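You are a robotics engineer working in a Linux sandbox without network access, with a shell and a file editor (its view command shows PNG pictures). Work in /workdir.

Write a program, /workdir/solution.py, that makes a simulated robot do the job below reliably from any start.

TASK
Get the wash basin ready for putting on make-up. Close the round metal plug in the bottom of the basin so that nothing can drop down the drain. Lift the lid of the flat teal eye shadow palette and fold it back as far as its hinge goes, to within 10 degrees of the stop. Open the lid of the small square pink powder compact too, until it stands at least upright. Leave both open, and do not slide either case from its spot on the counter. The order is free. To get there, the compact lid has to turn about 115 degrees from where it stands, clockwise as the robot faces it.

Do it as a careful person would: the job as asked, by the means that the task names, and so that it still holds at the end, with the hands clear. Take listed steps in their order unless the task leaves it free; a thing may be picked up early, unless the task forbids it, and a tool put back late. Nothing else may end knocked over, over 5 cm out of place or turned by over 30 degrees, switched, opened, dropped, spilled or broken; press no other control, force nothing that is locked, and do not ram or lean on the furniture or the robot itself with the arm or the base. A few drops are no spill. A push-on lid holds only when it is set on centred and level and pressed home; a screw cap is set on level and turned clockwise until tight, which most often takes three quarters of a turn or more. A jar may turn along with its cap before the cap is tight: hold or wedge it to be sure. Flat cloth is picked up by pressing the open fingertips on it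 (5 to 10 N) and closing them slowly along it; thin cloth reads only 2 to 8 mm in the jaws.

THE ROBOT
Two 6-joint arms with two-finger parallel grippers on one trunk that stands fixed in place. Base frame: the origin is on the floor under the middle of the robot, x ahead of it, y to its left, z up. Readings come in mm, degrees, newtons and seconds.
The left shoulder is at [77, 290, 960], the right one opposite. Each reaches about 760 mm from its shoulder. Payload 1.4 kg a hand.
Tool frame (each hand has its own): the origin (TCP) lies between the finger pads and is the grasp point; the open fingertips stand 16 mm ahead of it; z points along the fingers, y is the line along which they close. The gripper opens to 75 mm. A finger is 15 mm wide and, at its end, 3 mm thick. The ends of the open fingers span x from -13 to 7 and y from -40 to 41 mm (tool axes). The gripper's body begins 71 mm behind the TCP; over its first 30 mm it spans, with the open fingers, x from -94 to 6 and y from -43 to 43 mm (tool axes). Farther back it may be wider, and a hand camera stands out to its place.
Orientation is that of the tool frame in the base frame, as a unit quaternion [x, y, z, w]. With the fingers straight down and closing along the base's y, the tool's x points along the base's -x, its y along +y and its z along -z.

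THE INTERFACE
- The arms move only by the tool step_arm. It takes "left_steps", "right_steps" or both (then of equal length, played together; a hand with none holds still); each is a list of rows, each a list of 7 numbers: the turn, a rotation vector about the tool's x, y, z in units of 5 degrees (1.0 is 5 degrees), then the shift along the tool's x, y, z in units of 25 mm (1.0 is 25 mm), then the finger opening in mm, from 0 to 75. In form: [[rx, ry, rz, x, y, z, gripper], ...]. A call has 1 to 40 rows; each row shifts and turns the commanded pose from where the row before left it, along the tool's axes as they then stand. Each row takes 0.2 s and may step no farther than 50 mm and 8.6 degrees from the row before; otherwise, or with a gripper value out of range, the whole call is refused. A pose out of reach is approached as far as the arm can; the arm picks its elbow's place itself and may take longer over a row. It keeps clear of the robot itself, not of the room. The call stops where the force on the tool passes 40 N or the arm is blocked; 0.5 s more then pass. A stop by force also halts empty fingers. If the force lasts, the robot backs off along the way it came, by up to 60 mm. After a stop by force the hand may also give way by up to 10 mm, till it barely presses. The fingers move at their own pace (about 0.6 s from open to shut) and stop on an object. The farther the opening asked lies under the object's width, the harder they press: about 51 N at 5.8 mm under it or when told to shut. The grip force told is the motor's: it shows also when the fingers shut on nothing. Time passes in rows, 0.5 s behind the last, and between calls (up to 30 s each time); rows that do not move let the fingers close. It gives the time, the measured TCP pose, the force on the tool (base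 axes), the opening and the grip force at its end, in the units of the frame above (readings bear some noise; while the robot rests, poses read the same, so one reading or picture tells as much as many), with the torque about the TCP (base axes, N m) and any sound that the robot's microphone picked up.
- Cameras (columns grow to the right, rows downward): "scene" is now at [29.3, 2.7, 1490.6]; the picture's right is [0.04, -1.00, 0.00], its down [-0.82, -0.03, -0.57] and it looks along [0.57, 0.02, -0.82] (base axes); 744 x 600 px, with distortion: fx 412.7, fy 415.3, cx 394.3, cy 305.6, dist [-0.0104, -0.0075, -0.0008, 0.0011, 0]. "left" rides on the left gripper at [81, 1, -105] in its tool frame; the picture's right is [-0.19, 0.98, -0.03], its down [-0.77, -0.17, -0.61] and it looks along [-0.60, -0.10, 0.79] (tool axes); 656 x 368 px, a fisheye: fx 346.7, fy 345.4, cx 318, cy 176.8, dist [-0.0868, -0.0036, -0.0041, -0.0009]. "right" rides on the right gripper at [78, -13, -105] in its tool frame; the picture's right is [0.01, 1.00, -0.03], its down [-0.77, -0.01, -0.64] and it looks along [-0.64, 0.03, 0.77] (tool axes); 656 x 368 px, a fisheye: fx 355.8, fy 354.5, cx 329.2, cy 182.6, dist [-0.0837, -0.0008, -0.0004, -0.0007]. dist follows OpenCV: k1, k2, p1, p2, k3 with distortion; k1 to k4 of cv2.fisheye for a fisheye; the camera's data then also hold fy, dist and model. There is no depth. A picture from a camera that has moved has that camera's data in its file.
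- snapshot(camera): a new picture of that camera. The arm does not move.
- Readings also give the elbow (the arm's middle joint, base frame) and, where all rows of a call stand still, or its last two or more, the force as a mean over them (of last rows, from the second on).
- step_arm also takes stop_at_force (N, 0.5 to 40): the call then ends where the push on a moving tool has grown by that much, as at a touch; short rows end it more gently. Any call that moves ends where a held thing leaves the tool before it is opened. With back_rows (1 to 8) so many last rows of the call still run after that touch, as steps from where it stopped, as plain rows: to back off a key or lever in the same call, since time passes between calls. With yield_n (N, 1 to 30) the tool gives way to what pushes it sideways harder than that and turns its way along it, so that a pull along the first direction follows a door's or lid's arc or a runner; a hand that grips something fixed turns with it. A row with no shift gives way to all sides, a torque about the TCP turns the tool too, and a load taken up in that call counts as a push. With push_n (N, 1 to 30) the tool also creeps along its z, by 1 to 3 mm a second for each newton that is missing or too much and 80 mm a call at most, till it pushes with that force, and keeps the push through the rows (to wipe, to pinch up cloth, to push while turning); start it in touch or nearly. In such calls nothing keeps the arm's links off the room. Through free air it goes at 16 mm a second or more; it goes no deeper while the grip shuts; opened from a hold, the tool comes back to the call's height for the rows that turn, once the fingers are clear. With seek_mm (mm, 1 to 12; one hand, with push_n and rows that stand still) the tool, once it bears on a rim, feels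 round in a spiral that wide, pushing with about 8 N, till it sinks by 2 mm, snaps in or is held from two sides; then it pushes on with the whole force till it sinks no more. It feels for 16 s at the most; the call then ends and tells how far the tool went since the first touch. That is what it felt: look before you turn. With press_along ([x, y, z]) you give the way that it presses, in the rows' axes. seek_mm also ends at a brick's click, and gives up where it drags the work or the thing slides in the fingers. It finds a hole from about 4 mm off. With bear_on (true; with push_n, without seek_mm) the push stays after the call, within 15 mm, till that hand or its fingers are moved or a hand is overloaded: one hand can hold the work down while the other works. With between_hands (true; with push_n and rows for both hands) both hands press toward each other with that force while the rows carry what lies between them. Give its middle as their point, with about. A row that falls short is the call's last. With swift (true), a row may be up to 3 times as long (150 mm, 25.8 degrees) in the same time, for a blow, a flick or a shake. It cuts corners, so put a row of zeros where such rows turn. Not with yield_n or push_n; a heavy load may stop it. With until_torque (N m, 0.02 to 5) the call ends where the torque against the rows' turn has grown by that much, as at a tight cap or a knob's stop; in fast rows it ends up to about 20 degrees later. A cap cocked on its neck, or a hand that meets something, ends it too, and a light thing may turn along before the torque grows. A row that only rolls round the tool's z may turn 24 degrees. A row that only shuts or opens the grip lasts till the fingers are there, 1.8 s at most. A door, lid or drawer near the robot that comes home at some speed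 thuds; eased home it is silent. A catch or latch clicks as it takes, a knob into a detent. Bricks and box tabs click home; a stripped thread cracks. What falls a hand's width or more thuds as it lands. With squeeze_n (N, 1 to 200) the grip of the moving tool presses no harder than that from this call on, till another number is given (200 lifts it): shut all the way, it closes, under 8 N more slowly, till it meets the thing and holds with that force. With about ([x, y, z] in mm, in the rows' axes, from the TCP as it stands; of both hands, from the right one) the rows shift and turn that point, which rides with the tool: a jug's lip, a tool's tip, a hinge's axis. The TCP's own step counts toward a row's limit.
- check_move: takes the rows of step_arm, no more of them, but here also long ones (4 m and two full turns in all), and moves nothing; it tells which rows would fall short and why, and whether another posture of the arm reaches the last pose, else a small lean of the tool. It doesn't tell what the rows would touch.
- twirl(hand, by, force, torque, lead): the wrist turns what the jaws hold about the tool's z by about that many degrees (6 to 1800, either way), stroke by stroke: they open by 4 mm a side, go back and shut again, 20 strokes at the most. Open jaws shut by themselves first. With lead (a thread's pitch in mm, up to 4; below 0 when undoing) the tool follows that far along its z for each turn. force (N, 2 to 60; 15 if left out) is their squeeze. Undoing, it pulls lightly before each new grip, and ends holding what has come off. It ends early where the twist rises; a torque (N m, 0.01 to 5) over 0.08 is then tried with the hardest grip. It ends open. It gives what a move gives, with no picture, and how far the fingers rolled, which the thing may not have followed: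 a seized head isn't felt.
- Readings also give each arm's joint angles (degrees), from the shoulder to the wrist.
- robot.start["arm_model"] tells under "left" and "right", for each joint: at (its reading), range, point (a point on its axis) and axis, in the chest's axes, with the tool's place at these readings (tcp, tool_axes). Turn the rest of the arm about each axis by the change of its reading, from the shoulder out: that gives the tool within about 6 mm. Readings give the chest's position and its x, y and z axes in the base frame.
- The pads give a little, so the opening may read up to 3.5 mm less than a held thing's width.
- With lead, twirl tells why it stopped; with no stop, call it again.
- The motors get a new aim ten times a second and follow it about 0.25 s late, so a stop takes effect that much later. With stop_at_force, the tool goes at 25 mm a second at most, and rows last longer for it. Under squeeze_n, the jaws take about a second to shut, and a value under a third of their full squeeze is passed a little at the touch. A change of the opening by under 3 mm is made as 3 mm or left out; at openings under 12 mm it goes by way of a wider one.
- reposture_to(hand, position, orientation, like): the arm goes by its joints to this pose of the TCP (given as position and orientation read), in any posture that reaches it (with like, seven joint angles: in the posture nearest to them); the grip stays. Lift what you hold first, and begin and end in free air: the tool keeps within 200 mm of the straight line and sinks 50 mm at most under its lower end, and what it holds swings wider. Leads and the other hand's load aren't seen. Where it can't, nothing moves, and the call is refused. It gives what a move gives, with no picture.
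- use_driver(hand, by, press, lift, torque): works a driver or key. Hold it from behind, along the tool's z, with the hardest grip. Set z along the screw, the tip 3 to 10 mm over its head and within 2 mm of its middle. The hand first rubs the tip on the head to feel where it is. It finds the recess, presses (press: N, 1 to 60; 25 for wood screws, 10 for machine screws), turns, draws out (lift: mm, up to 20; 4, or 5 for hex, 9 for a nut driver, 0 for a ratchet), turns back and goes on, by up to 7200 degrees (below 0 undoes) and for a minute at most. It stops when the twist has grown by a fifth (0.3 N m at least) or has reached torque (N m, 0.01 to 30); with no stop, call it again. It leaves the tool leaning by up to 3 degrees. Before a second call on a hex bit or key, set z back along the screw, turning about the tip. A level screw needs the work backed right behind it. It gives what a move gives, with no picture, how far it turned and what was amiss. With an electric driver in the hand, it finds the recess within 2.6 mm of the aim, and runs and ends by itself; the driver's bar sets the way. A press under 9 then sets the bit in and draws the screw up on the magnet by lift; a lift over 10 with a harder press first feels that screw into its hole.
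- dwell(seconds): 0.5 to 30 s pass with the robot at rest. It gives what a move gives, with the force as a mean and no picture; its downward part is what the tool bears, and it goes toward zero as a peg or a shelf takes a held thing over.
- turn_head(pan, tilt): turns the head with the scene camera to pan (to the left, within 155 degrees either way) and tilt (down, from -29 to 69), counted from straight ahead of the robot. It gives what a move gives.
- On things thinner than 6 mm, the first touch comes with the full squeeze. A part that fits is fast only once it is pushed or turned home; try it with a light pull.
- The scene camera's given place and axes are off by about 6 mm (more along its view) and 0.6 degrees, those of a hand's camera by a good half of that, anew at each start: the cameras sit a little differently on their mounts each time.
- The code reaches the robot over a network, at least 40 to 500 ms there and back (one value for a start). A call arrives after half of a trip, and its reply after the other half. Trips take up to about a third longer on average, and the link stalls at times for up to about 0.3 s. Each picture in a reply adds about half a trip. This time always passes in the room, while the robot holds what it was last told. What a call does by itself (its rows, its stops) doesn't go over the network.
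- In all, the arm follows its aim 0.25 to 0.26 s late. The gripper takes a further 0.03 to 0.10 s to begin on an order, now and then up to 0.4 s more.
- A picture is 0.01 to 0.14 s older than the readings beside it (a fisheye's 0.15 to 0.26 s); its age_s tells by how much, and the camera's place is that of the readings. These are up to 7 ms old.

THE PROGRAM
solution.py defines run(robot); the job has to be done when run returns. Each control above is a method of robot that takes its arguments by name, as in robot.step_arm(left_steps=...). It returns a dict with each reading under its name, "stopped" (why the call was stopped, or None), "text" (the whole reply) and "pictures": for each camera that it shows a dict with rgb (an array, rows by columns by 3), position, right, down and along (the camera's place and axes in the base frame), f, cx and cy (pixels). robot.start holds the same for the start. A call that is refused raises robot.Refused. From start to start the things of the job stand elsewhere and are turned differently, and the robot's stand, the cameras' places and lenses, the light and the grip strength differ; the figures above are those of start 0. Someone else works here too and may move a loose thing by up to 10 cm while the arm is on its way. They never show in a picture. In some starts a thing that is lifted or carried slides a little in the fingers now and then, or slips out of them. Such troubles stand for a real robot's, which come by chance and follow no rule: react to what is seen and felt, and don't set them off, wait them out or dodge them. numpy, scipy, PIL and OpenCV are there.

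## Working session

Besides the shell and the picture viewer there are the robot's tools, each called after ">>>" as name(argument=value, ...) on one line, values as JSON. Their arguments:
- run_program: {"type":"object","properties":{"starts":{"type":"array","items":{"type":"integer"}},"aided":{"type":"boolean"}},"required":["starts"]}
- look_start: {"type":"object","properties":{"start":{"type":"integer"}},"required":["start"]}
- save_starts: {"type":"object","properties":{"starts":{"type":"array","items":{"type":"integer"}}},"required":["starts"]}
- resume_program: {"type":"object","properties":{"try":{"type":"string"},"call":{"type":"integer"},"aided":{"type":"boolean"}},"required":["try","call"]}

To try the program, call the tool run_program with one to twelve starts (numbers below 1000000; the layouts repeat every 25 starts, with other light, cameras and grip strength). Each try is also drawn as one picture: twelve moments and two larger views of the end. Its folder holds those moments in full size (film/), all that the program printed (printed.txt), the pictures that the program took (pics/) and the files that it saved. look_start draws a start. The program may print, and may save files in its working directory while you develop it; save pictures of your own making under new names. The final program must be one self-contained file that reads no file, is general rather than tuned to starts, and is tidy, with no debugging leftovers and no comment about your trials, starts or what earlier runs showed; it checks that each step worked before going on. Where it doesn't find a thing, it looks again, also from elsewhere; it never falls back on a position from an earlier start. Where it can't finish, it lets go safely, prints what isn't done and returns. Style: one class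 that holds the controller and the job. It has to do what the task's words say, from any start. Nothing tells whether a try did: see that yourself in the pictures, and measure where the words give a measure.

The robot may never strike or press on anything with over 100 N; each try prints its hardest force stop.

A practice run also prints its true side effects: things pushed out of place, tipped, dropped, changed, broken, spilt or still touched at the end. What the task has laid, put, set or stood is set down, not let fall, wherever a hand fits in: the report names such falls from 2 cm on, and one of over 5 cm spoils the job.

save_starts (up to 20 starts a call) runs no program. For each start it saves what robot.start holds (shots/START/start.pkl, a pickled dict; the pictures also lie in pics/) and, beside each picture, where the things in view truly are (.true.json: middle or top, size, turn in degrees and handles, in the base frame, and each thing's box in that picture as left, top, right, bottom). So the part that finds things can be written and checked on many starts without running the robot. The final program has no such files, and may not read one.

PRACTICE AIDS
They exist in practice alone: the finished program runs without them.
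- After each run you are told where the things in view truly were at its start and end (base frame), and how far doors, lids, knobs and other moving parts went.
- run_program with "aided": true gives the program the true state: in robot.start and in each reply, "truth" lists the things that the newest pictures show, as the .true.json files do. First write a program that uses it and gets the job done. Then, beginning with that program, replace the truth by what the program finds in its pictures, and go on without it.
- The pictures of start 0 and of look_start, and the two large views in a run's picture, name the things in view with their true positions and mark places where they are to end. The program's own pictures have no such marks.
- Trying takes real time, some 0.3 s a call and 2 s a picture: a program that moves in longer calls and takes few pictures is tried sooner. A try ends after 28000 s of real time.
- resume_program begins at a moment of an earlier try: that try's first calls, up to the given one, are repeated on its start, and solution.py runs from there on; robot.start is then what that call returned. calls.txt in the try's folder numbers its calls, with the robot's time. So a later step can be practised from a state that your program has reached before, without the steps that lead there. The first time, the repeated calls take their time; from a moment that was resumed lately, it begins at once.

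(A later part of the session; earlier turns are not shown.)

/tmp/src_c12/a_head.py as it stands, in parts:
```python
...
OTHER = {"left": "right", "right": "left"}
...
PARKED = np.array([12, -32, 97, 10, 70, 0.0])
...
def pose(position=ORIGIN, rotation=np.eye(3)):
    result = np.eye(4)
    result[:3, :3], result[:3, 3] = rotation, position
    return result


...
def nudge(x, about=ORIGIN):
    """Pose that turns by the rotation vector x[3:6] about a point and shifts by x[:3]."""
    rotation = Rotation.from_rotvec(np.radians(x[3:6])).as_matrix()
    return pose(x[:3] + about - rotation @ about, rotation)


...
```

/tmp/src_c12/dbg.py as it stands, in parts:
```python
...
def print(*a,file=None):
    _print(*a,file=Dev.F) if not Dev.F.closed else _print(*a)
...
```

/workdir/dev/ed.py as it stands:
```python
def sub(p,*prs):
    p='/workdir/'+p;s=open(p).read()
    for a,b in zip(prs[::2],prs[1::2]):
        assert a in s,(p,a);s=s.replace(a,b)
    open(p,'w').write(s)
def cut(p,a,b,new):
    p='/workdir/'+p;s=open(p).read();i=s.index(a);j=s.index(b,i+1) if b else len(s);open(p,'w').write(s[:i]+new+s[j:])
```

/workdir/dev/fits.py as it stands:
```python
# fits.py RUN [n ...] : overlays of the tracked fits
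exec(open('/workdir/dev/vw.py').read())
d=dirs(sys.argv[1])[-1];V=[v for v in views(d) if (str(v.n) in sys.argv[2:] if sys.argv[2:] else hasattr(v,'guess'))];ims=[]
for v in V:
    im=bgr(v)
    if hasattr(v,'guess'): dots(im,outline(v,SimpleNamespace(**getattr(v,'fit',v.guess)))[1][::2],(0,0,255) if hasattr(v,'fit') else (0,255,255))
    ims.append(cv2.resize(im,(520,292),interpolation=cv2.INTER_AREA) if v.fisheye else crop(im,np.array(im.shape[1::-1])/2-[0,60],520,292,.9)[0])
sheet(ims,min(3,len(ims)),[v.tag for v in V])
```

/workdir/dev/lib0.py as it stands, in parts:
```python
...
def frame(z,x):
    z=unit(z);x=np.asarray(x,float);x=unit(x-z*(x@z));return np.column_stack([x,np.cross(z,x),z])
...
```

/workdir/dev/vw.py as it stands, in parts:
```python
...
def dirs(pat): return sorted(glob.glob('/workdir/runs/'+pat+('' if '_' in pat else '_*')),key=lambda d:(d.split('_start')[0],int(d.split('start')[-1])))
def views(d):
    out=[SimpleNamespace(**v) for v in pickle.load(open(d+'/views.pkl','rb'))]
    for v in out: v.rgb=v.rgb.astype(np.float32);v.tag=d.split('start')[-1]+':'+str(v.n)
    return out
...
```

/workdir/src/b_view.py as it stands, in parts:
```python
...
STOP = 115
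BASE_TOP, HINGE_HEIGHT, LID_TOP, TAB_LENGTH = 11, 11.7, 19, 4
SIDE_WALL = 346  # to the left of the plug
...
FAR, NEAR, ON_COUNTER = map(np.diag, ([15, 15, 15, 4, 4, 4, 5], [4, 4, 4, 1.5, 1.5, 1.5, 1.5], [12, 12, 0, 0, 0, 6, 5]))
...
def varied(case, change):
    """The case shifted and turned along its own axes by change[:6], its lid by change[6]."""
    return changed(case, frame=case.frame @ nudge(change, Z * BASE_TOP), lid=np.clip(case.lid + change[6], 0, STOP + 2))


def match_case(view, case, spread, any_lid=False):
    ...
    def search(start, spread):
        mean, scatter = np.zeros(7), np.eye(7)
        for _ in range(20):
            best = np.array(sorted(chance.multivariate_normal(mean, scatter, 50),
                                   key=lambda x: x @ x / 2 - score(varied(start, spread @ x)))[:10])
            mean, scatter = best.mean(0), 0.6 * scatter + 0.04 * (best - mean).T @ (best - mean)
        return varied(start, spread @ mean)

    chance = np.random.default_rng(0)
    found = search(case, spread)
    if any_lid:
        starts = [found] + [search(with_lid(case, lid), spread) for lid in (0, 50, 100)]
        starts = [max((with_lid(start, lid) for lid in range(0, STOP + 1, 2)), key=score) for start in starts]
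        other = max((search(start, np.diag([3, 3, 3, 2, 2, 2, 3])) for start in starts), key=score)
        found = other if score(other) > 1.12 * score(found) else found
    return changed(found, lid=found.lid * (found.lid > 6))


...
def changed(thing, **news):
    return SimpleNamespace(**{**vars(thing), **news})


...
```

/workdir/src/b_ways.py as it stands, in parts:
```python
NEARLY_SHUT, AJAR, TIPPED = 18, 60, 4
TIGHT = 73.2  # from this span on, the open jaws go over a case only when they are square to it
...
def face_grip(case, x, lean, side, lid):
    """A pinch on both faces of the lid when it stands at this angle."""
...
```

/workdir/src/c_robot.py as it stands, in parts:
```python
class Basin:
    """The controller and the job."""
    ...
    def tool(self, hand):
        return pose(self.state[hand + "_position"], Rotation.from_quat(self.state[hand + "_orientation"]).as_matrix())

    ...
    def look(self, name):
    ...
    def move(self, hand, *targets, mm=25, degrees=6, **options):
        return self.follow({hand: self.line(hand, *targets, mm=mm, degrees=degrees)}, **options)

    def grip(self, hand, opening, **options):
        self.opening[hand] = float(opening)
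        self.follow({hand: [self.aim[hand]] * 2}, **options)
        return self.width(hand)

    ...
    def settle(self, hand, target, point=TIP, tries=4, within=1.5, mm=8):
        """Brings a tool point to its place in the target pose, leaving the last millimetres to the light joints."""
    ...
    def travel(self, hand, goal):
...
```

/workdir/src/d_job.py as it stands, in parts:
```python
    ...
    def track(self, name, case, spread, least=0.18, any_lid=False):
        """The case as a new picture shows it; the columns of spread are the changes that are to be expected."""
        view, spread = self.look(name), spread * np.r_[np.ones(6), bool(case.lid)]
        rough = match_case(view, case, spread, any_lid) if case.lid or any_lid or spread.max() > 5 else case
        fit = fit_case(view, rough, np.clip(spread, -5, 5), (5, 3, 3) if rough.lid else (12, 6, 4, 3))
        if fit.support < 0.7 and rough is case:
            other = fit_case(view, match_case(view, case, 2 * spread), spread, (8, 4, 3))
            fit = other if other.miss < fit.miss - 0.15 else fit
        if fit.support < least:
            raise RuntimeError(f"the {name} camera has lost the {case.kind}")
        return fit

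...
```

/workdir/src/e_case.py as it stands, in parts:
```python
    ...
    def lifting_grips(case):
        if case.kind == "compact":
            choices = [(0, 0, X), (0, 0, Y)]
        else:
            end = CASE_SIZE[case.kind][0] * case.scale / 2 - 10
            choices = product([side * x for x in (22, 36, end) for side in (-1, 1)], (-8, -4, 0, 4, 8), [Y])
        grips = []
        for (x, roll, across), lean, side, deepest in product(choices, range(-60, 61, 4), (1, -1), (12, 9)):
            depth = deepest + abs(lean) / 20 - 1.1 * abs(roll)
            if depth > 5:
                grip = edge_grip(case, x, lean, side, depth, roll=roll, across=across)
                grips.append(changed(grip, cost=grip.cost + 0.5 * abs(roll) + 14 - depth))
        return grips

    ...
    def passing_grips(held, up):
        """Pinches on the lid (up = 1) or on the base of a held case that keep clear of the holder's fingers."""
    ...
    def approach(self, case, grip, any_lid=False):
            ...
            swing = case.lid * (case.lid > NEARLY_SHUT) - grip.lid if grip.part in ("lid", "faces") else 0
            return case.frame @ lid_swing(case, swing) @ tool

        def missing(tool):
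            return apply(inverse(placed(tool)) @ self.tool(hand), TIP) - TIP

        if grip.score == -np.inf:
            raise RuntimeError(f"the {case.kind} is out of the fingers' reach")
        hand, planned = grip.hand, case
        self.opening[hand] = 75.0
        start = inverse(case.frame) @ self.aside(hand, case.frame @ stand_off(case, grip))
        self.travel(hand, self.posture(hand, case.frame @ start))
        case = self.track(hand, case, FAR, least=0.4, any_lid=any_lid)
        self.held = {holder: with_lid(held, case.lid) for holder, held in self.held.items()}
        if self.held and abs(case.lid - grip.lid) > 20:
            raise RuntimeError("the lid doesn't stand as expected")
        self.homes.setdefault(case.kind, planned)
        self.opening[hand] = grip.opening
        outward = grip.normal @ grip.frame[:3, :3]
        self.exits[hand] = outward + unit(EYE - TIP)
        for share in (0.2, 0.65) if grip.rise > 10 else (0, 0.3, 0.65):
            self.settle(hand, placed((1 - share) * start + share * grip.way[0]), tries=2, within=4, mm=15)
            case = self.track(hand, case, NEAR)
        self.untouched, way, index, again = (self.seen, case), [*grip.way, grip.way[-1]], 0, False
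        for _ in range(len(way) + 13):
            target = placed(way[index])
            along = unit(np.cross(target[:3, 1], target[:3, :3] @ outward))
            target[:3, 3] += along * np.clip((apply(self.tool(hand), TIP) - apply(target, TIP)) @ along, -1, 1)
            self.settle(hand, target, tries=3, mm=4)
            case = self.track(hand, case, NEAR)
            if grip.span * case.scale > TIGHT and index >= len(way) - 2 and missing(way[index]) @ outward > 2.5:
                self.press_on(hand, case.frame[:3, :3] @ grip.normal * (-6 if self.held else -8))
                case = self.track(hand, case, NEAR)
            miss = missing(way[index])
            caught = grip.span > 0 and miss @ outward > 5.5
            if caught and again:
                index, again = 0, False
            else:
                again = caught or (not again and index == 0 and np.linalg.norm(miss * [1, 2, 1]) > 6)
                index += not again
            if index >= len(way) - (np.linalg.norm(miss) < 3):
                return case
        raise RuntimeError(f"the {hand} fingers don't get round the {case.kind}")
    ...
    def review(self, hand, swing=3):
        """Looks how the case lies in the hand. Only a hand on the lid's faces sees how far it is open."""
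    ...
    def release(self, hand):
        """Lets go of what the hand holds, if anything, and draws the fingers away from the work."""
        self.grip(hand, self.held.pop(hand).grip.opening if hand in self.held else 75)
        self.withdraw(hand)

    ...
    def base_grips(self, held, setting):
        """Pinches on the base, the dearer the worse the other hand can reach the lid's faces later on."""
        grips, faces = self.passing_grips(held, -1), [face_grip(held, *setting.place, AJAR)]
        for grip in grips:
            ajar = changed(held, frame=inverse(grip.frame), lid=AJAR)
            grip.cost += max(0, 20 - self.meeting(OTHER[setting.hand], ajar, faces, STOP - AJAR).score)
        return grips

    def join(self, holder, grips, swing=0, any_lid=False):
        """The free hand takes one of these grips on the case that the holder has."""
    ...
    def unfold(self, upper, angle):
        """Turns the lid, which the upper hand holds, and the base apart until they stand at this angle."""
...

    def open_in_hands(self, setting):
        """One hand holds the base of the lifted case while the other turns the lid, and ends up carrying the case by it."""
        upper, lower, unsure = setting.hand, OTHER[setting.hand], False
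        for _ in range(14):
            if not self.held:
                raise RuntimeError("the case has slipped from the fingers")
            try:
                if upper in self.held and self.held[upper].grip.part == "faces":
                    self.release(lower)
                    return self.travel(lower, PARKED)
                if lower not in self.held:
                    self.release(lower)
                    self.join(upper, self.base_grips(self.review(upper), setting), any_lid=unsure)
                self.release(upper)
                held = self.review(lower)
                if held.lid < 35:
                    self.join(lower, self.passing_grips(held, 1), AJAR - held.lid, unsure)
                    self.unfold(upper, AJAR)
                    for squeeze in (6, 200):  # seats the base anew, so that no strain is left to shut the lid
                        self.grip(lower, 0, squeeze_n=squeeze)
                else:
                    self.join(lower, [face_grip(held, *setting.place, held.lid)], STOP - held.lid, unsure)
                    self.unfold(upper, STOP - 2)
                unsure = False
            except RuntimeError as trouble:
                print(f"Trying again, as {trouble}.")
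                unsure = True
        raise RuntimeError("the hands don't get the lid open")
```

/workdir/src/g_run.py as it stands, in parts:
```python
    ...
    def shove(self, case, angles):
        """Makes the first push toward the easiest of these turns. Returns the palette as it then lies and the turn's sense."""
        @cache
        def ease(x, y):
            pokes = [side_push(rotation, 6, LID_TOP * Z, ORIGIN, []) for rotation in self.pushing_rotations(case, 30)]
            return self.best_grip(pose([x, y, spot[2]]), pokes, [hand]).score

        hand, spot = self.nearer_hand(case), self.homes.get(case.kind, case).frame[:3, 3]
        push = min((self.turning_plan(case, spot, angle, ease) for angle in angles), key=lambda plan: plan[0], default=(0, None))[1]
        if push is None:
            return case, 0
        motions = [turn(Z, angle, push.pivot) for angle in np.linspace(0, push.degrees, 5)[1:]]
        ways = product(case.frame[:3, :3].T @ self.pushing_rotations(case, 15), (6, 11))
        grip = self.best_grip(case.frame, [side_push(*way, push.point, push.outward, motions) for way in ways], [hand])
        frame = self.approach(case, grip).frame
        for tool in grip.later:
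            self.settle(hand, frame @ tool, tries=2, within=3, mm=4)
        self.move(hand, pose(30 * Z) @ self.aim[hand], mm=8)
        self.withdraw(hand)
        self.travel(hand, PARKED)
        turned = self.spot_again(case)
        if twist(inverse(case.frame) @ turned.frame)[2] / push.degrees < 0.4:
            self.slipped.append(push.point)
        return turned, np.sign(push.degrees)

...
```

```bash
cd /workdir && dev/tr 090_start49 all | sed -n '/MARK palette/,$p' | cut -c1-90 | grep -v '^AT' | head -42;  dev/tr 090_start30 all | sed -n '/MARK palette/,$p' | cut -c1-90 | head -32
```

```text
MARK palette 165 263.4
168 l sup 0.88 k0.989 L0 [-63.1  80.9  68.4] y [ 17  41 -37] 74.9 -0.0
170 l sup 0.93 k0.989 L0 [-41.4 131.9  80.6] y [-28 -32  39] 74.9 -0.0
172 l sup 0.91 k0.989 L0 [103.1  57.7 100.2] y [ 13  41 -37] 74.9 -0.0
  PLAN 49 cost 52 [-64. -19.] to [ -3. -21.] 33.0
  PLAN -84 cost 92 [ 64. -19.] to [-12.  13.] -28.0
176 l sup 0.82 k0.989 L0 [-96.6 -58.8  59.8] y [-5 41 39] 74.9 -0.0
179 l sup 0.39 k0.989 L0 [-95.9 -32.5  55.9] y [-7 41 40] 0.0 -0.0
181 l sup 0.41 k0.989 L0 [-86.1 -23.5  43.4] y [-7 42 39] 0.0 -0.0
183 l sup 0.47 k0.989 L0 [-74.3 -11.7  31.5] y [-7 42 38] 0.0 -0.0
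187 l sup 0.21 k0.989 L0 [-74.5 -14.2  21.5] y [-7 41 40] 0.0 -0.0
Trying again: opening the palette, as the left camera has lost the palette.
MARK palette 195 330.0
198 l sup 0.89 k0.991 L0 [-63.1  81.3  81.1] y [ 17  42 -35] 74.9 -0.0
200 l sup 0.93 k0.991 L0 [-38.  130.6  78.5] y [-29 -31  38] 74.9 -0.0
202 l sup 0.87 k0.991 L0 [111.1  54.1 105.5] y [ 13  41 -38] 74.9 -0.0
  PLAN 49 cost 53 [-64. -19.] to [ -3. -21.] 33.0
  PLAN -84 cost 91 [ 64. -19.] to [-12.  13.] -28.0
206 l sup 0.88 k0.991 L0 [-98.  -57.3  58.5] y [-4 42 39] 74.9 -0.0
208 l sup 0.42 k0.991 L0 [-96.9 -33.4  56.5] y [-6 41 39] 0.0 -0.0
211 l sup 0.29 k0.991 L0 [-87.3 -20.6  42. ] y [-7 41 39] 0.0 -0.0
215 l sup 0.42 k0.991 L0 [-76.4 -15.2  35.7] y [-7 42 38] 0.0 -0.0
219 l sup 0.23 k0.991 L0 [-77.  -16.   24.5] y [-8 41 39] 0.0 -0.0
Trying again: opening the palette, as the left camera has lost the palette.
MARK palette 227 400.2
230 l sup 0.97 k0.986 L0 [-49.6  86.4  77.9] y [ 22  39 -36] 74.5 -0.0
232 l sup 0.92 k0.986 L0 [-26.6 133.6  78.5] y [-32 -28  38] 74.5 -0.0
234 l sup 0.88 k0.986 L0 [115.6  38.3 102.6] y [ 18  40 -37] 74.5 -0.0
  PLAN 44 cost 45 [-64. -19.] to [ -3. -20.] 36.0
  PLAN -94 cost 91 [ 64. -19.] to [-17.  12.] -24.0
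238 l sup 0.83 k0.986 L0 [-88.  -65.5  69.9] y [-27  41  29] 74.5 -0.0
241 l sup 0.70 k0.986 L0 [-85.9 -43.   59.2] y [-29  40  29] 0.0 -0.0
244 l sup 0.56 k0.986 L0 [-85.7 -28.   43.1] y [-30  40  28] 0.0 -0.0
246 l sup 0.64 k0.986 L0 [-77.6 -13.8  34.5] y [-30  40  29] 0.0 -0.0
250 l sup 0.49 k0.986 L0 [-77.7 -14.8   8.6] y [-31  38  29] 0.0 -0.0
254 l sup 0.50 k0.986 L0 [-78.4 -16.9  14.6] y [-30  39  29] 0.0 -0.0
  PLAN 19.0 cost 78 [-35.  34.] to [ -1. -32.] 42.0
266 l sup 0.87 k0.967 L0 [   3.6 -119.8   37.8] y [39  9 41] 74.9 -0.0
269 l sup 0.97 k0.967 L0 [ -8.2 -79.1  54.8] y [35 13 44] 0.0 -0.0
271 l sup 0.94 k0.967 L0 [-25.4  -5.3  39.8] y [35 13 43] 0.0 -0.0
275 l sup 0.83 k0.967 L0 [-34.   44.7  32.9] y [35 14 43] 0.0 -0.0
279 l sup 0.97 k0.967 L0 [-31.2  52.1  50. ] y [35 12 44] 0.0 -0.0
MARK palette 149 239.8
152 l sup 0.94 k1.016 L0 [-116.4   52.5  132.9] y [ -9  46 -33] 75.0 -0.0
AT [0. 0.] 0.0 true -0 off [0. 0. 0.] yaw 0
  PLAN 69 cost 64 [66. 20.] to [-11. -19.] 34.0
AT [0. 0.] 0.0 true -0 off [0. 0. 0.] yaw 0
  PLAN -59 cost 54 [53. 36.] to [13. -4.] -20.0
156 l sup 0.94 k1.016 L0 [39.  81.6 61.9] y [ 22 -28  45] 75.0 -0.0
159 l sup 0.57 k1.016 L0 [48.5 60.2 55.9] y [ 21 -27  46] 0.0 -0.0
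161 l sup 0.53 k1.016 L0 [56.  49.9 40.5] y [ 21 -28  45] 0.0 -0.0
164 l sup 0.44 k1.016 L0 [59.1 40.2 33.9] y [ 21 -28  45] 0.0 -0.0
168 l sup 0.34 k1.016 L0 [59.7 39.3 20.9] y [ 21 -26  46] 0.0 -0.0
172 l sup 0.35 k1.016 L0 [59.4 39.7 20.7] y [ 22 -25  47] 0.0 -0.0
AT [18. -9.] -24.0 true -0 off [17. -8.  0.] yaw -25
  PLAN -34.0 cost 25 [-52. -35.] to [3. 9.] -58.0
186 l sup 0.96 k1.003 L0 [  3.  118.4  70. ] y [ 31 -18  45] 74.9 -0.0
188 l sup 0.91 k1.003 L0 [ 1.9 84.3 54.1] y [ 30 -17  45] 0.0 -0.0
190 l sup 0.90 k1.003 L0 [-30.8   2.   42. ] y [ 31 -18  45] 0.0 -0.0
193 l sup 0.52 k1.003 L0 [-47.5 -59.2  33.7] y [ 31 -18  45] 0.0 -0.0
197 l sup 0.77 k1.003 L0 [-55.5 -49.9  28.2] y [ 31 -19  45] 0.0 -0.0
201 l sup 0.73 k1.003 L0 [-53.2 -54.8  19.3] y [ 31 -18  45] 0.0 -0.0
AT [ 14. -10.] -68.0 true -0 off [ 15. -11.   0.] yaw -68
  PLAN -14.0 cost 21 [-37. -36.] to [10.  0.] -82.0
214 l sup 0.91 k1.027 L0 [ -90.5 -105.3   63.4] y [ 33 -12  46] 75.0 -0.0
217 l sup 0.87 k1.027 L0 [-62.2 -72.9  52.4] y [ 33 -12  45] 0.0 -0.0
219 l sup 0.88 k1.027 L0 [-47.8 -59.7  46.1] y [ 33 -12  45] 0.0 -0.0
222 l sup 0.82 k1.027 L0 [-33.3 -47.5  33.3] y [ 33 -12  45] 0.0 -0.0
226 l sup 0.68 k1.027 L0 [-33.  -49.1  19.2] y [ 33 -11  46] 0.0 -0.0
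AT [ 6. 31.] -116.0 true -0 off [ 6. 32. -2.] yaw -116
  PLAN -14.0 cost 88 [-66.  19.] to [15. 31.] -130.0
238 l sup 0.99 k1.009 L0 [-111.5  -16.8   62.5] y [ 4 36 44] 75.0 -0.0
241 l sup 0.59 k1.009 L0 [-102.1    4.7   60.2] y [ 5 34 46] 0.0 -0.0
243 l sup 0.47 k1.009 L0 [-88.6  15.6  43.9] y [ 5 34 46] 0.0 -0.0
```

```bash
cd /workdir && cat dev/lg2.py; python dev/lg2.py 090_start30 220 236; python dev/lg2.py 090_start30 198 212; python dev/fits.py 090_start30 222 226 238; cp dev/t.png dev/t1.png; python dev/fits.py 090_start49 183 187 191; python -c "
import cv2,numpy as np
cv2.imwrite('dev/t.png',np.vstack([cv2.imread('dev/t1.png'),cv2.imread('dev/t.png')]))"
```

```text
exec(open('/workdir/dev/vw.py').read())
d=dirs(sys.argv[1])[-1];L=pickle.load(open(d+'/log.pkl','rb'))
for e in L['log']:
    if int(sys.argv[2])<=e['n']<=int(sys.argv[3]): print(e['n'],e['h'][0],e['tool'][:3,3],'q',e['q'].round(),'lag',e['lag'],e['g'],(e['stop'] or '')[:30])
220 l [737.9 128.7 842.5] q [ 18.  70.  46.  17. 119.  99.] lag [-0.1 -0.3  1.  -1.1 -0.2 -0.3] 0.0 
221 l [738.2 128.6 844.2] q [ 18.  70.  45.  17. 119.  99.] lag [-0.1 -0.3  0.9 -1.  -0.1 -0.3] 0.0 
223 l [740.1 128.1 831.2] q [ 18.  71.  48.  12. 119.  99.] lag [-0.1 -0.2  1.2 -0.1 -0.1 -0.2] 0.0 
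224 l [739.2 128.4 829.5] q [ 18.  71.  48.  12. 119.  99.] lag [-0.1 -0.3  1.3  0.2 -0.1 -0.2] 0.0 
225 l [739.1 128.2 829.5] q [ 18.  71.  48.  12. 119.  99.] lag [-0.1 -0.3  1.3  0.7 -0.2 -0.3] 0.0 
227 l [733.4 133.2 829.1] q [ 17.  68.  53.  10. 118.  98.] lag [-0.4 -0.3  1.5  0.6 -0.1 -0.7] 0.0 
228 l [733.6 134.2 829.2] q [ 17.  68.  53.   9. 118.  98.] lag [-0.4 -0.1  1.2  1.1  0.9 -0.5] 0.0 
229 l [728.7 140.9 828.2] q [ 17.  66.  57.   8. 118.  98.] lag [-0.7  0.2  0.7  1.6  0.6 -0.5] 0.0 
230 l [727.5 143.4 828.8] q [ 16.  66.  56.  10. 117.  98.] lag [-0.9  0.2  0.5  1.6  0.4 -0.4] 0.0 
231 l [727.5 143.6 828.7] q [ 16.  66.  56.  10. 117.  98.] lag [-0.9  0.2  0.5  1.9  1.3 -0.4] 0.0 
232 l [723.5 152.4 827.8] q [ 16.  64.  61.   6. 117.  97.] lag [-0.8  0.1  1.5  0.7  1.3 -0.3] 0.0 
233 l [715.8 164.1 834.9] q [ 15.  62.  61.  11. 117.  97.] lag [-0.1 -0.9  0.   0.3  1.  -0.3] 0.0 
234 l [696.6 135.3 887.5] q [ 19.  56.  60.  20. 121. 100.] lag [ 0.2 -1.1 -0.5  0.5  0.7  0.4] 0.0 
235 l [ 352.9  178.4 1359.3] q [ 12. -32.  97.  10.  71.   0.] lag [-0.4 -0.3  0.3 -0.  -0.5 -0.1] 0.0 
198 l [776.4 102.  839.1] q [ 16.  79.  37.  -4.  81. -63.] lag [ 0.1  0.2  0.1 -0.6  0.3  0. ] 0.0 
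199 l [776.1 102.8 827.5] q [ 16.  81.  36.  -4.  81. -63.] lag [ 0.1 -0.5  1.1 -0.6  0.6  0. ] 0.0 
200 l [775.9 102.2 828.5] q [ 16.  81.  36.  -4.  81. -63.] lag [ 0.  -0.4  0.5  0.4  0.4 -0. ] 0.0 
202 l [760.2 107.6 829.4] q [ 17.  75.  48.  -8.  85. -63.] lag [ 0.1 -0.7  1.4  0.4  0.4  0.3] 0.0 
203 l [760.1 107.4 829.2] q [ 17.  75.  48.  -8.  85. -63.] lag [ 0.1 -0.7  1.2  1.2  0.1  0.3] 0.0 
204 l [743.4 112.  829.7] q [ 17.  69.  59. -12.  85. -63.] lag [ 0.1 -0.2  1.   0.6 -0.1  0.3] 0.0 
205 l [732.  117.  830.1] q [ 17.  66.  66. -17.  85. -63.] lag [-0.1 -0.1  1.2  0.9 -0.3  0.2] 0.0 
206 l [732.1 117.5 829.9] q [ 17.  66.  66. -17.  85. -63.] lag [-0.1 -0.2  1.3  1.   0.1  0.2] 0.0 
207 l [718.6 125.3 828.4] q [ 17.  62.  73. -20.  84. -63.] lag [-0.3  0.1  1.2  0.6  0.1  0.2] 0.0 
208 l [718.7 125.7 828.4] q [ 17.  63.  73. -20.  84. -63.] lag [-0.3  0.1  1.2  0.7  0.9  0.3] 0.0 
209 l [712.6 128.7 835.9] q [ 17.  60.  73. -15.  85. -63.] lag [-0.3 -1.5  0.8 -0.1  0.4  0.3] 0.0 
210 l [687.6 167.8 894.8] q [ 13.  46.  85. -14.  83. -64.] lag [-0.2 -1.   0.7  0.2 -0.3 -0.1] 0.0 
211 l [ 352.2  179.4 1361.9] q [ 12. -32.  97.   9.  70.  -0.] lag [-0.2 -0.1  0.1  0.7 -0.1  0.2] 0.0 
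```

View /workdir/dev/t.png

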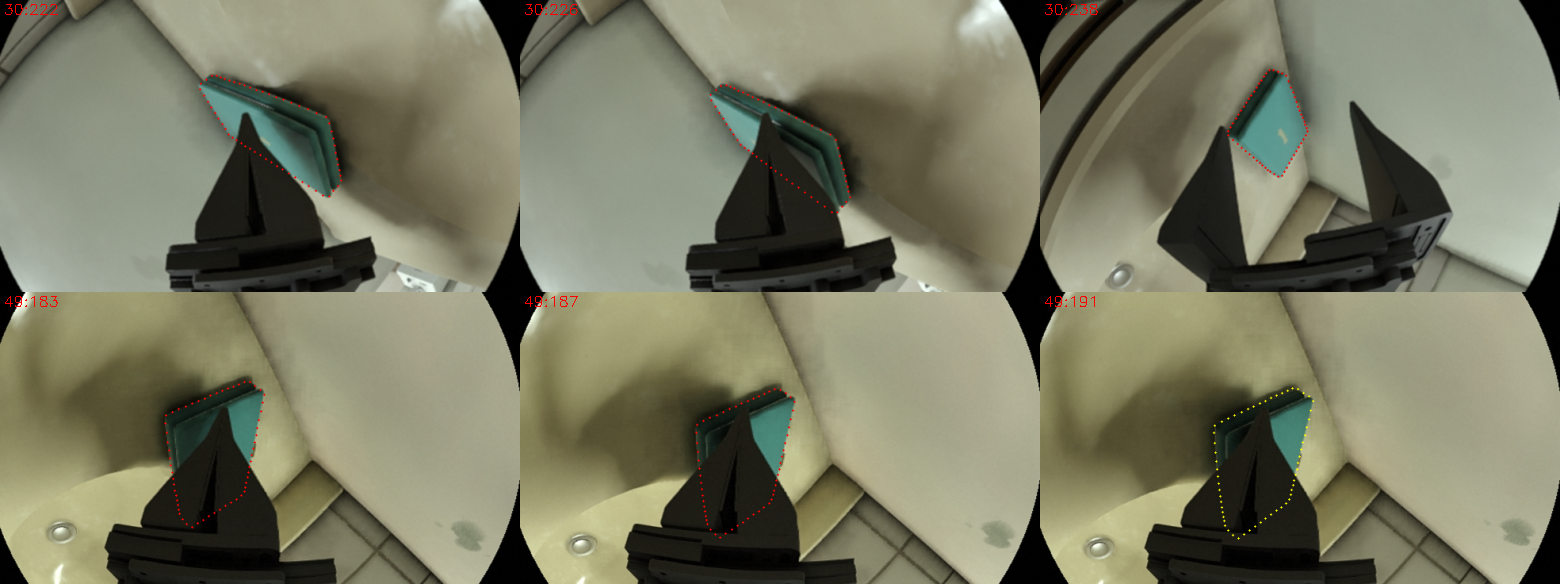

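```bash
cd /workdir && dev/tr 090_start42 all | sed -n '/MARK palette/,$p' | cut -c1-100 | sed -n '/MARK up/,$p' | awk '/TAKE|Trying|TEXT/{for(i=3;i>=1;i--) if(b[i]!="") print b[i]; delete b; print; next}{b[3]=b[2];b[2]=b[1];b[1]=$0}' | head -64; python dev/w10.py 090
```

```text
SETTING (0, 30, -1) 119 22
197 l sup 0.53 k1.049 L0 [-18.7   2.8  13. ] y [-1 57  1] 72.4 -0.0
199 l sup 0.58 k1.049 L0 [-18.6   3.2  13.1] y [-2 57  1] 72.6 -0.0
TAKE palette right [18.   0.8  5.9] [55.9  0.  82.9] score 31.0
259 r sup 0.63 k1.049 L0 [16.7 -0.4  0.8] y [ 2 57  1] 70.2 -0.0
262 r sup 0.60 k1.049 L0 [16.7 -0.1  0.9] y [ 2 57  2] 70.2 0.0
265 r sup 0.68 k1.049 L0 [16.9  0.   0.8] y [ 2 57  2] 70.2 0.0
TAKE palette left [-22.    0.8  14.1] [ 55.9   0.  -82.9] score 25.0
296 l sup 0.66 k1.049 L0 [-21.3   1.8  17.3] y [ 0 57  0] 75.0 0.0
298 l sup 0.62 k1.049 L0 [-21.2   2.3  12.1] y [ 0 57  0] 75.0 0.0
301 l sup 0.61 k1.049 L0 [-21.    2.4  12. ] y [ 0 57  0] 72.6 -0.0
302 TEXT stopped in row 13 (left hand): the held thing left the tool; the commanded pose is now the 
Trying again, as the palette has slipped from a hand.
305 r sup 0.65 k1.049 L0 [16.8 -0.3  1.1] y [ 2 57  0] 70.2 3.7
308 r sup 0.68 k1.049 L0 [16.8  0.   0.8] y [ 2 57  2] 70.2 3.7
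TAKE palette left [-22.    0.8  14.1] [ 55.9   0.  -82.9] score 25.0
345 l sup 0.55 k1.049 L0 [-19.    2.6  11.4] y [ 0 57  0] 75.0 3.2
349 l sup 0.53 k1.049 L0 [-20.7   1.6  12. ] y [-2 57  0] 75.0 3.2
352 l sup 0.53 k1.049 L0 [-20.   -0.4  11.4] y [-2 57  0] 70.2 3.1
353 TEXT stopped in row 14 (left hand): the held thing left the tool; the commanded pose is now the 
Trying again, as the palette has slipped from a hand.
356 r sup 0.72 k1.049 L0 [16.9  0.1  0.7] y [ 2 57  2] 70.0 13.6
359 r sup 0.68 k1.049 L0 [16.7  0.1  0.6] y [ 2 57  2] 70.0 13.5
TAKE palette left [-22.    0.8  14.1] [ 55.9   0.  -82.9] score 29.0
386 l sup 0.67 k1.049 L0 [-25.1   2.   17.6] y [-1 57  3] 74.8 3.3
390 l sup 0.62 k1.049 L0 [-19.8   2.   16.7] y [-1 57  1] 74.8 3.2
394 l sup 0.63 k1.049 L0 [-21.4   2.2  15.7] y [-1 57  0] 74.8 3.2
Trying again, as the left hand has missed the palette.
398 r sup 0.69 k1.049 L0 [16.6  0.1  0.5] y [ 1 57  2] 70.0 3.2
401 r sup 0.68 k1.049 L0 [16.6  0.1  0.5] y [ 2 57  2] 70.0 3.2
TAKE palette left [-22.    0.8  14.1] [ 55.9   0.  -82.9] score 33.0
431 l sup 0.69 k1.049 L0 [-21.3   1.5  16.6] y [-3 57  0] 74.8 3.2
433 l sup 0.68 k1.049 L0 [-21.7   1.7  10.8] y [-3 57  0] 75.0 3.2
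437 l sup 0.65 k1.049 L0 [-21.4   2.2  14.3] y [-1 57  1] 75.0 3.2
Trying again, as the left hand has missed the palette.
441 r sup 0.68 k1.049 L0 [16.7  0.   0.3] y [ 1 57  2] 70.0 3.2
444 r sup 0.71 k1.049 L0 [16.8  0.   0. ] y [ 1 57  2] 70.0 3.2
TAKE palette left [-22.    0.8  14.1] [ 55.9   0.  -82.9] score 27.0
479 l sup 0.66 k1.049 L0 [-20.9   2.   15.5] y [-1 57  1] 72.2 3.1
485 r sup 0.62 k1.049 L60 [15.4 -1.7 -5.7] y [ 1 57  0] 69.8 54.0
488 r sup 0.66 k1.049 L60 [14.3 -0.7 -4.4] y [ 2 57  2] 69.8 53.9
TAKE palette left [  0.  -14.8  57.9] [ 50.  -43.3 -75. ] score 24.0
090_51 104 c k1.01 -0.002 take  5.2  5.3 then  4.3  3.7 xz -43| lid  6.4  9.1 gap 12 | 54 +0.1 
090_30 104 c k1.02 -0.015 take  8.0  6.3 then  6.8  5.1 xz -55| lid  5.9  7.4 gap 17 | 59 +0.1 
090_54 103 c k0.96 +0.007 take  7.8  7.0 then  7.9  7.4 xz -55| lid  4.9  7.6 gap  8 | 60 +0.1 
090_56 124 c k1.05 -0.029 take 11.0 10.5 then  8.1  7.6 xz -51| lid  7.2  9.5 gap 15 | 65 +0.2 
090_50 129 c k1.07 +0.003 take  9.0  8.0 then  8.6  7.0 xz -59| lid  7.0  7.7 gap  8 | 59 +0.1 
090_49 119 c k1.06 -0.005 take  9.0  7.7 then  8.9  7.8 xz -53| lid  6.3  9.9 gap  8 | 58 +0.1 
090_41 105 c k0.99 +0.003 take 10.7  9.5 then  9.3 10.5 xz -54| lid  5.5  8.2 gap  7 | 61 +0.1 
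090_42 107 c k1.04 -0.023 take  9.2  7.1 then  9.5  3.6 xz -35| lid  6.1  7.5 gap 11 | 60 +0.1 
090_52 162 c k1.01 -0.006 take  9.0  9.1 then  9.6  9.8 xz -60| lid  5.7  7.7 gap 13 | 62 -0.2 
090_46 105 c k0.98 -0.003 take 11.7  6.0 then 13.0  5.2 xz -55| lid  3.7  6.6 gap  9 | 64 +0.1 
090_42 479 p k1.05 +0.041 take  2.2  4.3 then  1.6  3.9 xz -54| lid  8.2  7.3 gap 19 | 54 -0.2 
090_42 301 p k1.05 +0.041 take  3.0  4.3 then  2.3  4.8 xz -55| lid 11.1 11.3 gap 14 |  4 -0.1 
090_42 352 p k1.05 +0.041 take  2.3  4.8 then  2.5  4.5 xz -53| lid 11.5 11.7 gap 15 | 14 -0.2 
090_52 347 p k0.95 -0.002 take  3.1  3.3 then  2.7  3.0 xz -30| lid  9.5  7.2 gap 25 | 63 -0.2 
090_30 467 p k1.03 +0.003 take  7.9  9.0 then  3.0  6.9 xz -52| lid 10.1  8.3 gap 29 | 60 -0.2 
090_41 376 p k1.01 +0.002 take  6.5  6.0 then  5.7  4.2 xz -27| lid 10.3  8.0 gap 31 | 65 -0.2 
090_51 254 p k1.04 +0.002 take  7.7  6.4 then  7.9  5.3 xz -54| lid  8.0  4.7 gap 17 | 65 +0.1 
090_50 279 p k0.99 +0.002 take  8.4  9.2 then  8.6  8.8 xz -30| lid  7.2  7.2 gap  7 | 62 +0.1 
090_46 258 p k1.00 +0.008 take 10.6  9.1 then  9.2  8.2 xz -58| lid 10.1  6.0 gap 10 | 58 +0.1 
090_56 268 p k1.01 +0.016 take  9.7  8.7 then  9.6  9.4 xz -55| lid  9.2  7.2 gap 29 | 60 -15.6 
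090_49 439 p k0.98 -0.001 take 11.7 10.6 then 11.0 12.4 xz -58| lid 10.1  7.5 gap  6 | 56 -11.3 
```

```bash
cd /workdir && python dev/fits.py 090_start42 197 262 301 352 479 298; dev/tr 090_start42 all | sed -n '/MARK palette/,/MARK up/p' | cut -c1-90
```

```text
MARK palette 153 243.9
156 l sup 0.77 k1.064 L0 [  5.5  42.7 107.3] y [55  8 15] 75.0 -0.0
TAKE palette left [-22.    0.3  14.8] [ 64.3   0.  -76.6] score 18.0
160 l sup 0.99 k1.064 L0 [-79.3  -8.5  78.8] y [ 2 56 11] 75.0 -0.0
162 l sup 0.99 k1.064 L0 [-83.5  -6.3  60.1] y [-1 56 11] 75.0 -0.0
164 l sup 0.97 k1.064 L0 [-46.1 -10.3  49.6] y [ 0 56 11] 75.0 -0.0
166 l sup 0.92 k1.064 L0 [-21.5  -7.1  40.8] y [ 0 56 11] 75.0 -0.0
169 l sup 0.50 k1.064 L0 [-21.6  -6.6  21.6] y [ 0 56 11] 75.0 -0.0
173 l sup 0.53 k1.064 L0 [-21.5   0.9  21.7] y [-1 56 11] 75.0 -0.0
177 l sup 0.54 k1.064 L0 [-21.5   3.1  16.3] y [-1 57  7] 75.0 -0.0
180 l sup 0.57 k1.064 L0 [-21.4   2.8  17.7] y [ 0 57  4] 75.0 -0.0
182 l sup 0.55 k1.064 L0 [-20.5   2.4  20.1] y [ 0 57  2] 75.0 -0.0
186 l sup 0.54 k1.064 L0 [-20.4   2.7  19.3] y [ 0 57  1] 75.0 -0.0
190 l sup 0.53 k1.064 L0 [-21.3   2.6  14. ] y [-1 57  0] 75.0 -0.0
193 l sup 0.52 k1.049 L0 [-18.8   2.8  12.7] y [-1 57  0] 72.6 -0.0
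MARK up195 195 307.1
```

View /workdir/dev/t.png

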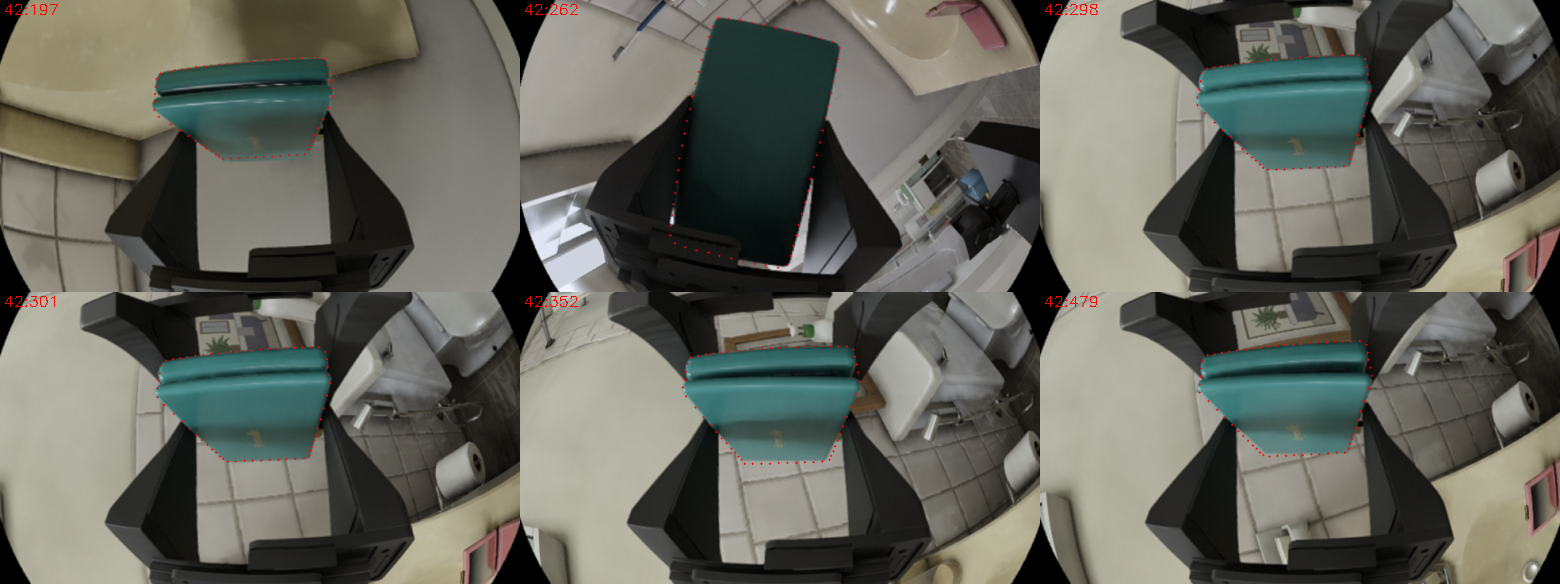

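```bash
cd /workdir && python - <<'P'
exec(open('dev/ed.py').read())
sub('src/b_view.py','11, 11.7, 19, 4','11, 11.7, 19, 3',
'''    """The case shifted and turned along its own axes by change[:6], its lid by change[6]."""
    return changed(case, frame=case.frame @ nudge(change, Z * BASE_TOP), lid=np.clip(case.lid + change[6], 0, STOP + 2))
''','''    """The case shifted and turned along its own axes by change[:6], its lid, unless it is shut, by change[6]."""
    lid = np.clip(case.lid + change[6], 0, STOP + 2) if case.lid else 0
    return changed(case, frame=case.frame @ nudge(change, Z * BASE_TOP), lid=lid)
''','search(start, np.diag([3, 3, 3, 2, 2, 2, 3]))','search(start, np.minimum(spread, 2.5))')
sub('src/d_job.py','view, spread = self.look(name), spread * np.r_[np.ones(6), bool(case.lid)]','view = self.look(name)')
sub('src/e_case.py','for x in (22, 36, end)','for x in (30, 42, end)',
'''        hand, planned = grip.hand, case
''','''        hand, planned, tight = grip.hand, case, grip.span * case.scale > TIGHT
''',
'''        self.opening[hand] = grip.opening
        outward''','''        if grip.span > 65:
            self.grip(hand, 70)  # only a short stroke opens the jaws to their very end
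        self.opening[hand] = grip.opening
        outward''',
'''            self.settle(hand, target, tries=3, mm=4)
            case = self.track(hand, case, NEAR)
            if grip.span * case.scale > TIGHT and index''','''            self.settle(hand, target, tries=3, mm=4)
            case = self.track(hand, case, NEAR, least=0 if index else 0.18)
            if tight and index''',
'''                case = self.track(hand, case, NEAR)
            miss''','''                case = self.track(hand, case, NEAR, least=0)
            miss''',
'caught = grip.span > 0 and miss @ outward > 5.5','caught = grip.span > 0 and miss @ outward > 5.5 and not (tight and 2 < index < len(way) - 2)')
sub('src/g_run.py','self.move(hand, pose(30 * Z) @ self.aim[hand], mm=8)','self.move(hand, self.tool(hand), pose(45 * Z) @ self.tool(hand), mm=8)')
P
cat > dev/w12.py <<'P'
exec(open('/workdir/dev/vw.py').read())
from multiprocessing import Pool
def one(d):
    try: V=views(d)
    except Exception: return []
    out=[]
    for i,v in enumerate(V):
        if v.name=='scene' and hasattr(v,'guess') and hasattr(v,'fit'):
            g=SimpleNamespace(**v.guess);T=v.truth[g.kind[0]+'lid'];t=T['now']
            b=SimpleNamespace(look=lambda n:v)
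            f=[Basin.track(b,'scene',g,ON_COUNTER,0,a) for a in (False,True)]
            yaw=lambda x:np.degrees(np.arcsin(np.cross(T['axis'],x.frame[:3,0])[2]))
            if abs(f[1].lid-t)>4 or abs(yaw(f[1]))>3: out.append((g.kind,t,'%s %3d %s true %3.0f prior %3.0f k%.2f | '%(d[-11:].replace('start',''),v.n,g.kind[0],t,g.lid,g.scale)+' '.join('%3.0f/%.2f/%+.0f'%(x.lid,x.support,yaw(x)) for x in f)))
    return out
with Pool(2) as p:
    for l in sorted(sum(p.map(one,[d for n in (78,82,83,90) for d in dirs('%03d'%n) if d[-2:] not in('54','73')]),[])): print(l[2])
P
OMP_NUM_THREADS=1 python dev/w12.py
```

```text
083_47 314 p true 115 prior 115 k1.03 | 117/0.59/+4 117/0.59/+4
/082_5 143 p true 115 prior  35 k1.03 |  33/0.57/-1 111/0.84/+1
078_11 401 p true 115 prior 115 k0.95 | 117/0.44/+7 117/0.43/+7
083_44 282 p true 115 prior 114 k1.02 | 117/0.50/+4 117/0.50/+4
090_41 419 p true 115 prior 115 k1.00 | 117/0.50/+5 117/0.47/+5
090_56 312 p true 115 prior 115 k0.99 | 117/0.50/+4 117/0.50/+4
```

```bash
cd /workdir && python - <<'P'
exec(open('dev/ed.py').read())
cut('src/e_case.py','    def open_in_hands(',None,'''    def next_hold(self, setting, unsure):
        """Gives the base to the lower hand, and turns the lid farther with a new grip of the upper one."""
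        upper, lower = setting.hand, OTHER[setting.hand]
        if lower not in self.held:
            self.release(lower)
            self.join(upper, self.base_grips(self.review(upper), setting), any_lid=unsure)
        self.release(upper)
        held = self.review(lower)
        if held.lid < 35:
            self.join(lower, self.passing_grips(held, 1), AJAR - held.lid, unsure)
            self.unfold(upper, AJAR)
            for squeeze in (6, 200):  # seats the base anew, so that no strain is left to shut the lid
                self.grip(lower, 0, squeeze_n=squeeze)
        else:
            self.join(lower, [face_grip(held, *setting.place, held.lid)], STOP - held.lid, unsure)
            self.unfold(upper, STOP - 2)

    def open_in_hands(self, setting):
        """Opens the lifted case between the hands, until the one that is to set it down carries it by the lid."""
        upper, troubles = setting.hand, 0
        for _ in range(14):
            try:
                self.next_hold(setting, unsure=troubles > 0)
                troubles = 0
            except RuntimeError as trouble:
                troubles += 1
                if troubles > 5 or not self.held:
                    raise
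                print(f"Trying again, as {trouble}.")
            if upper in self.held and self.held[upper].grip.part == "faces":
                self.release(OTHER[upper])
                return self.travel(OTHER[upper], PARKED)
        raise RuntimeError("the hands don't get the lid open")
''')
P
src/mk j8
```

```text
undefined: set() unused: {'time'}
```

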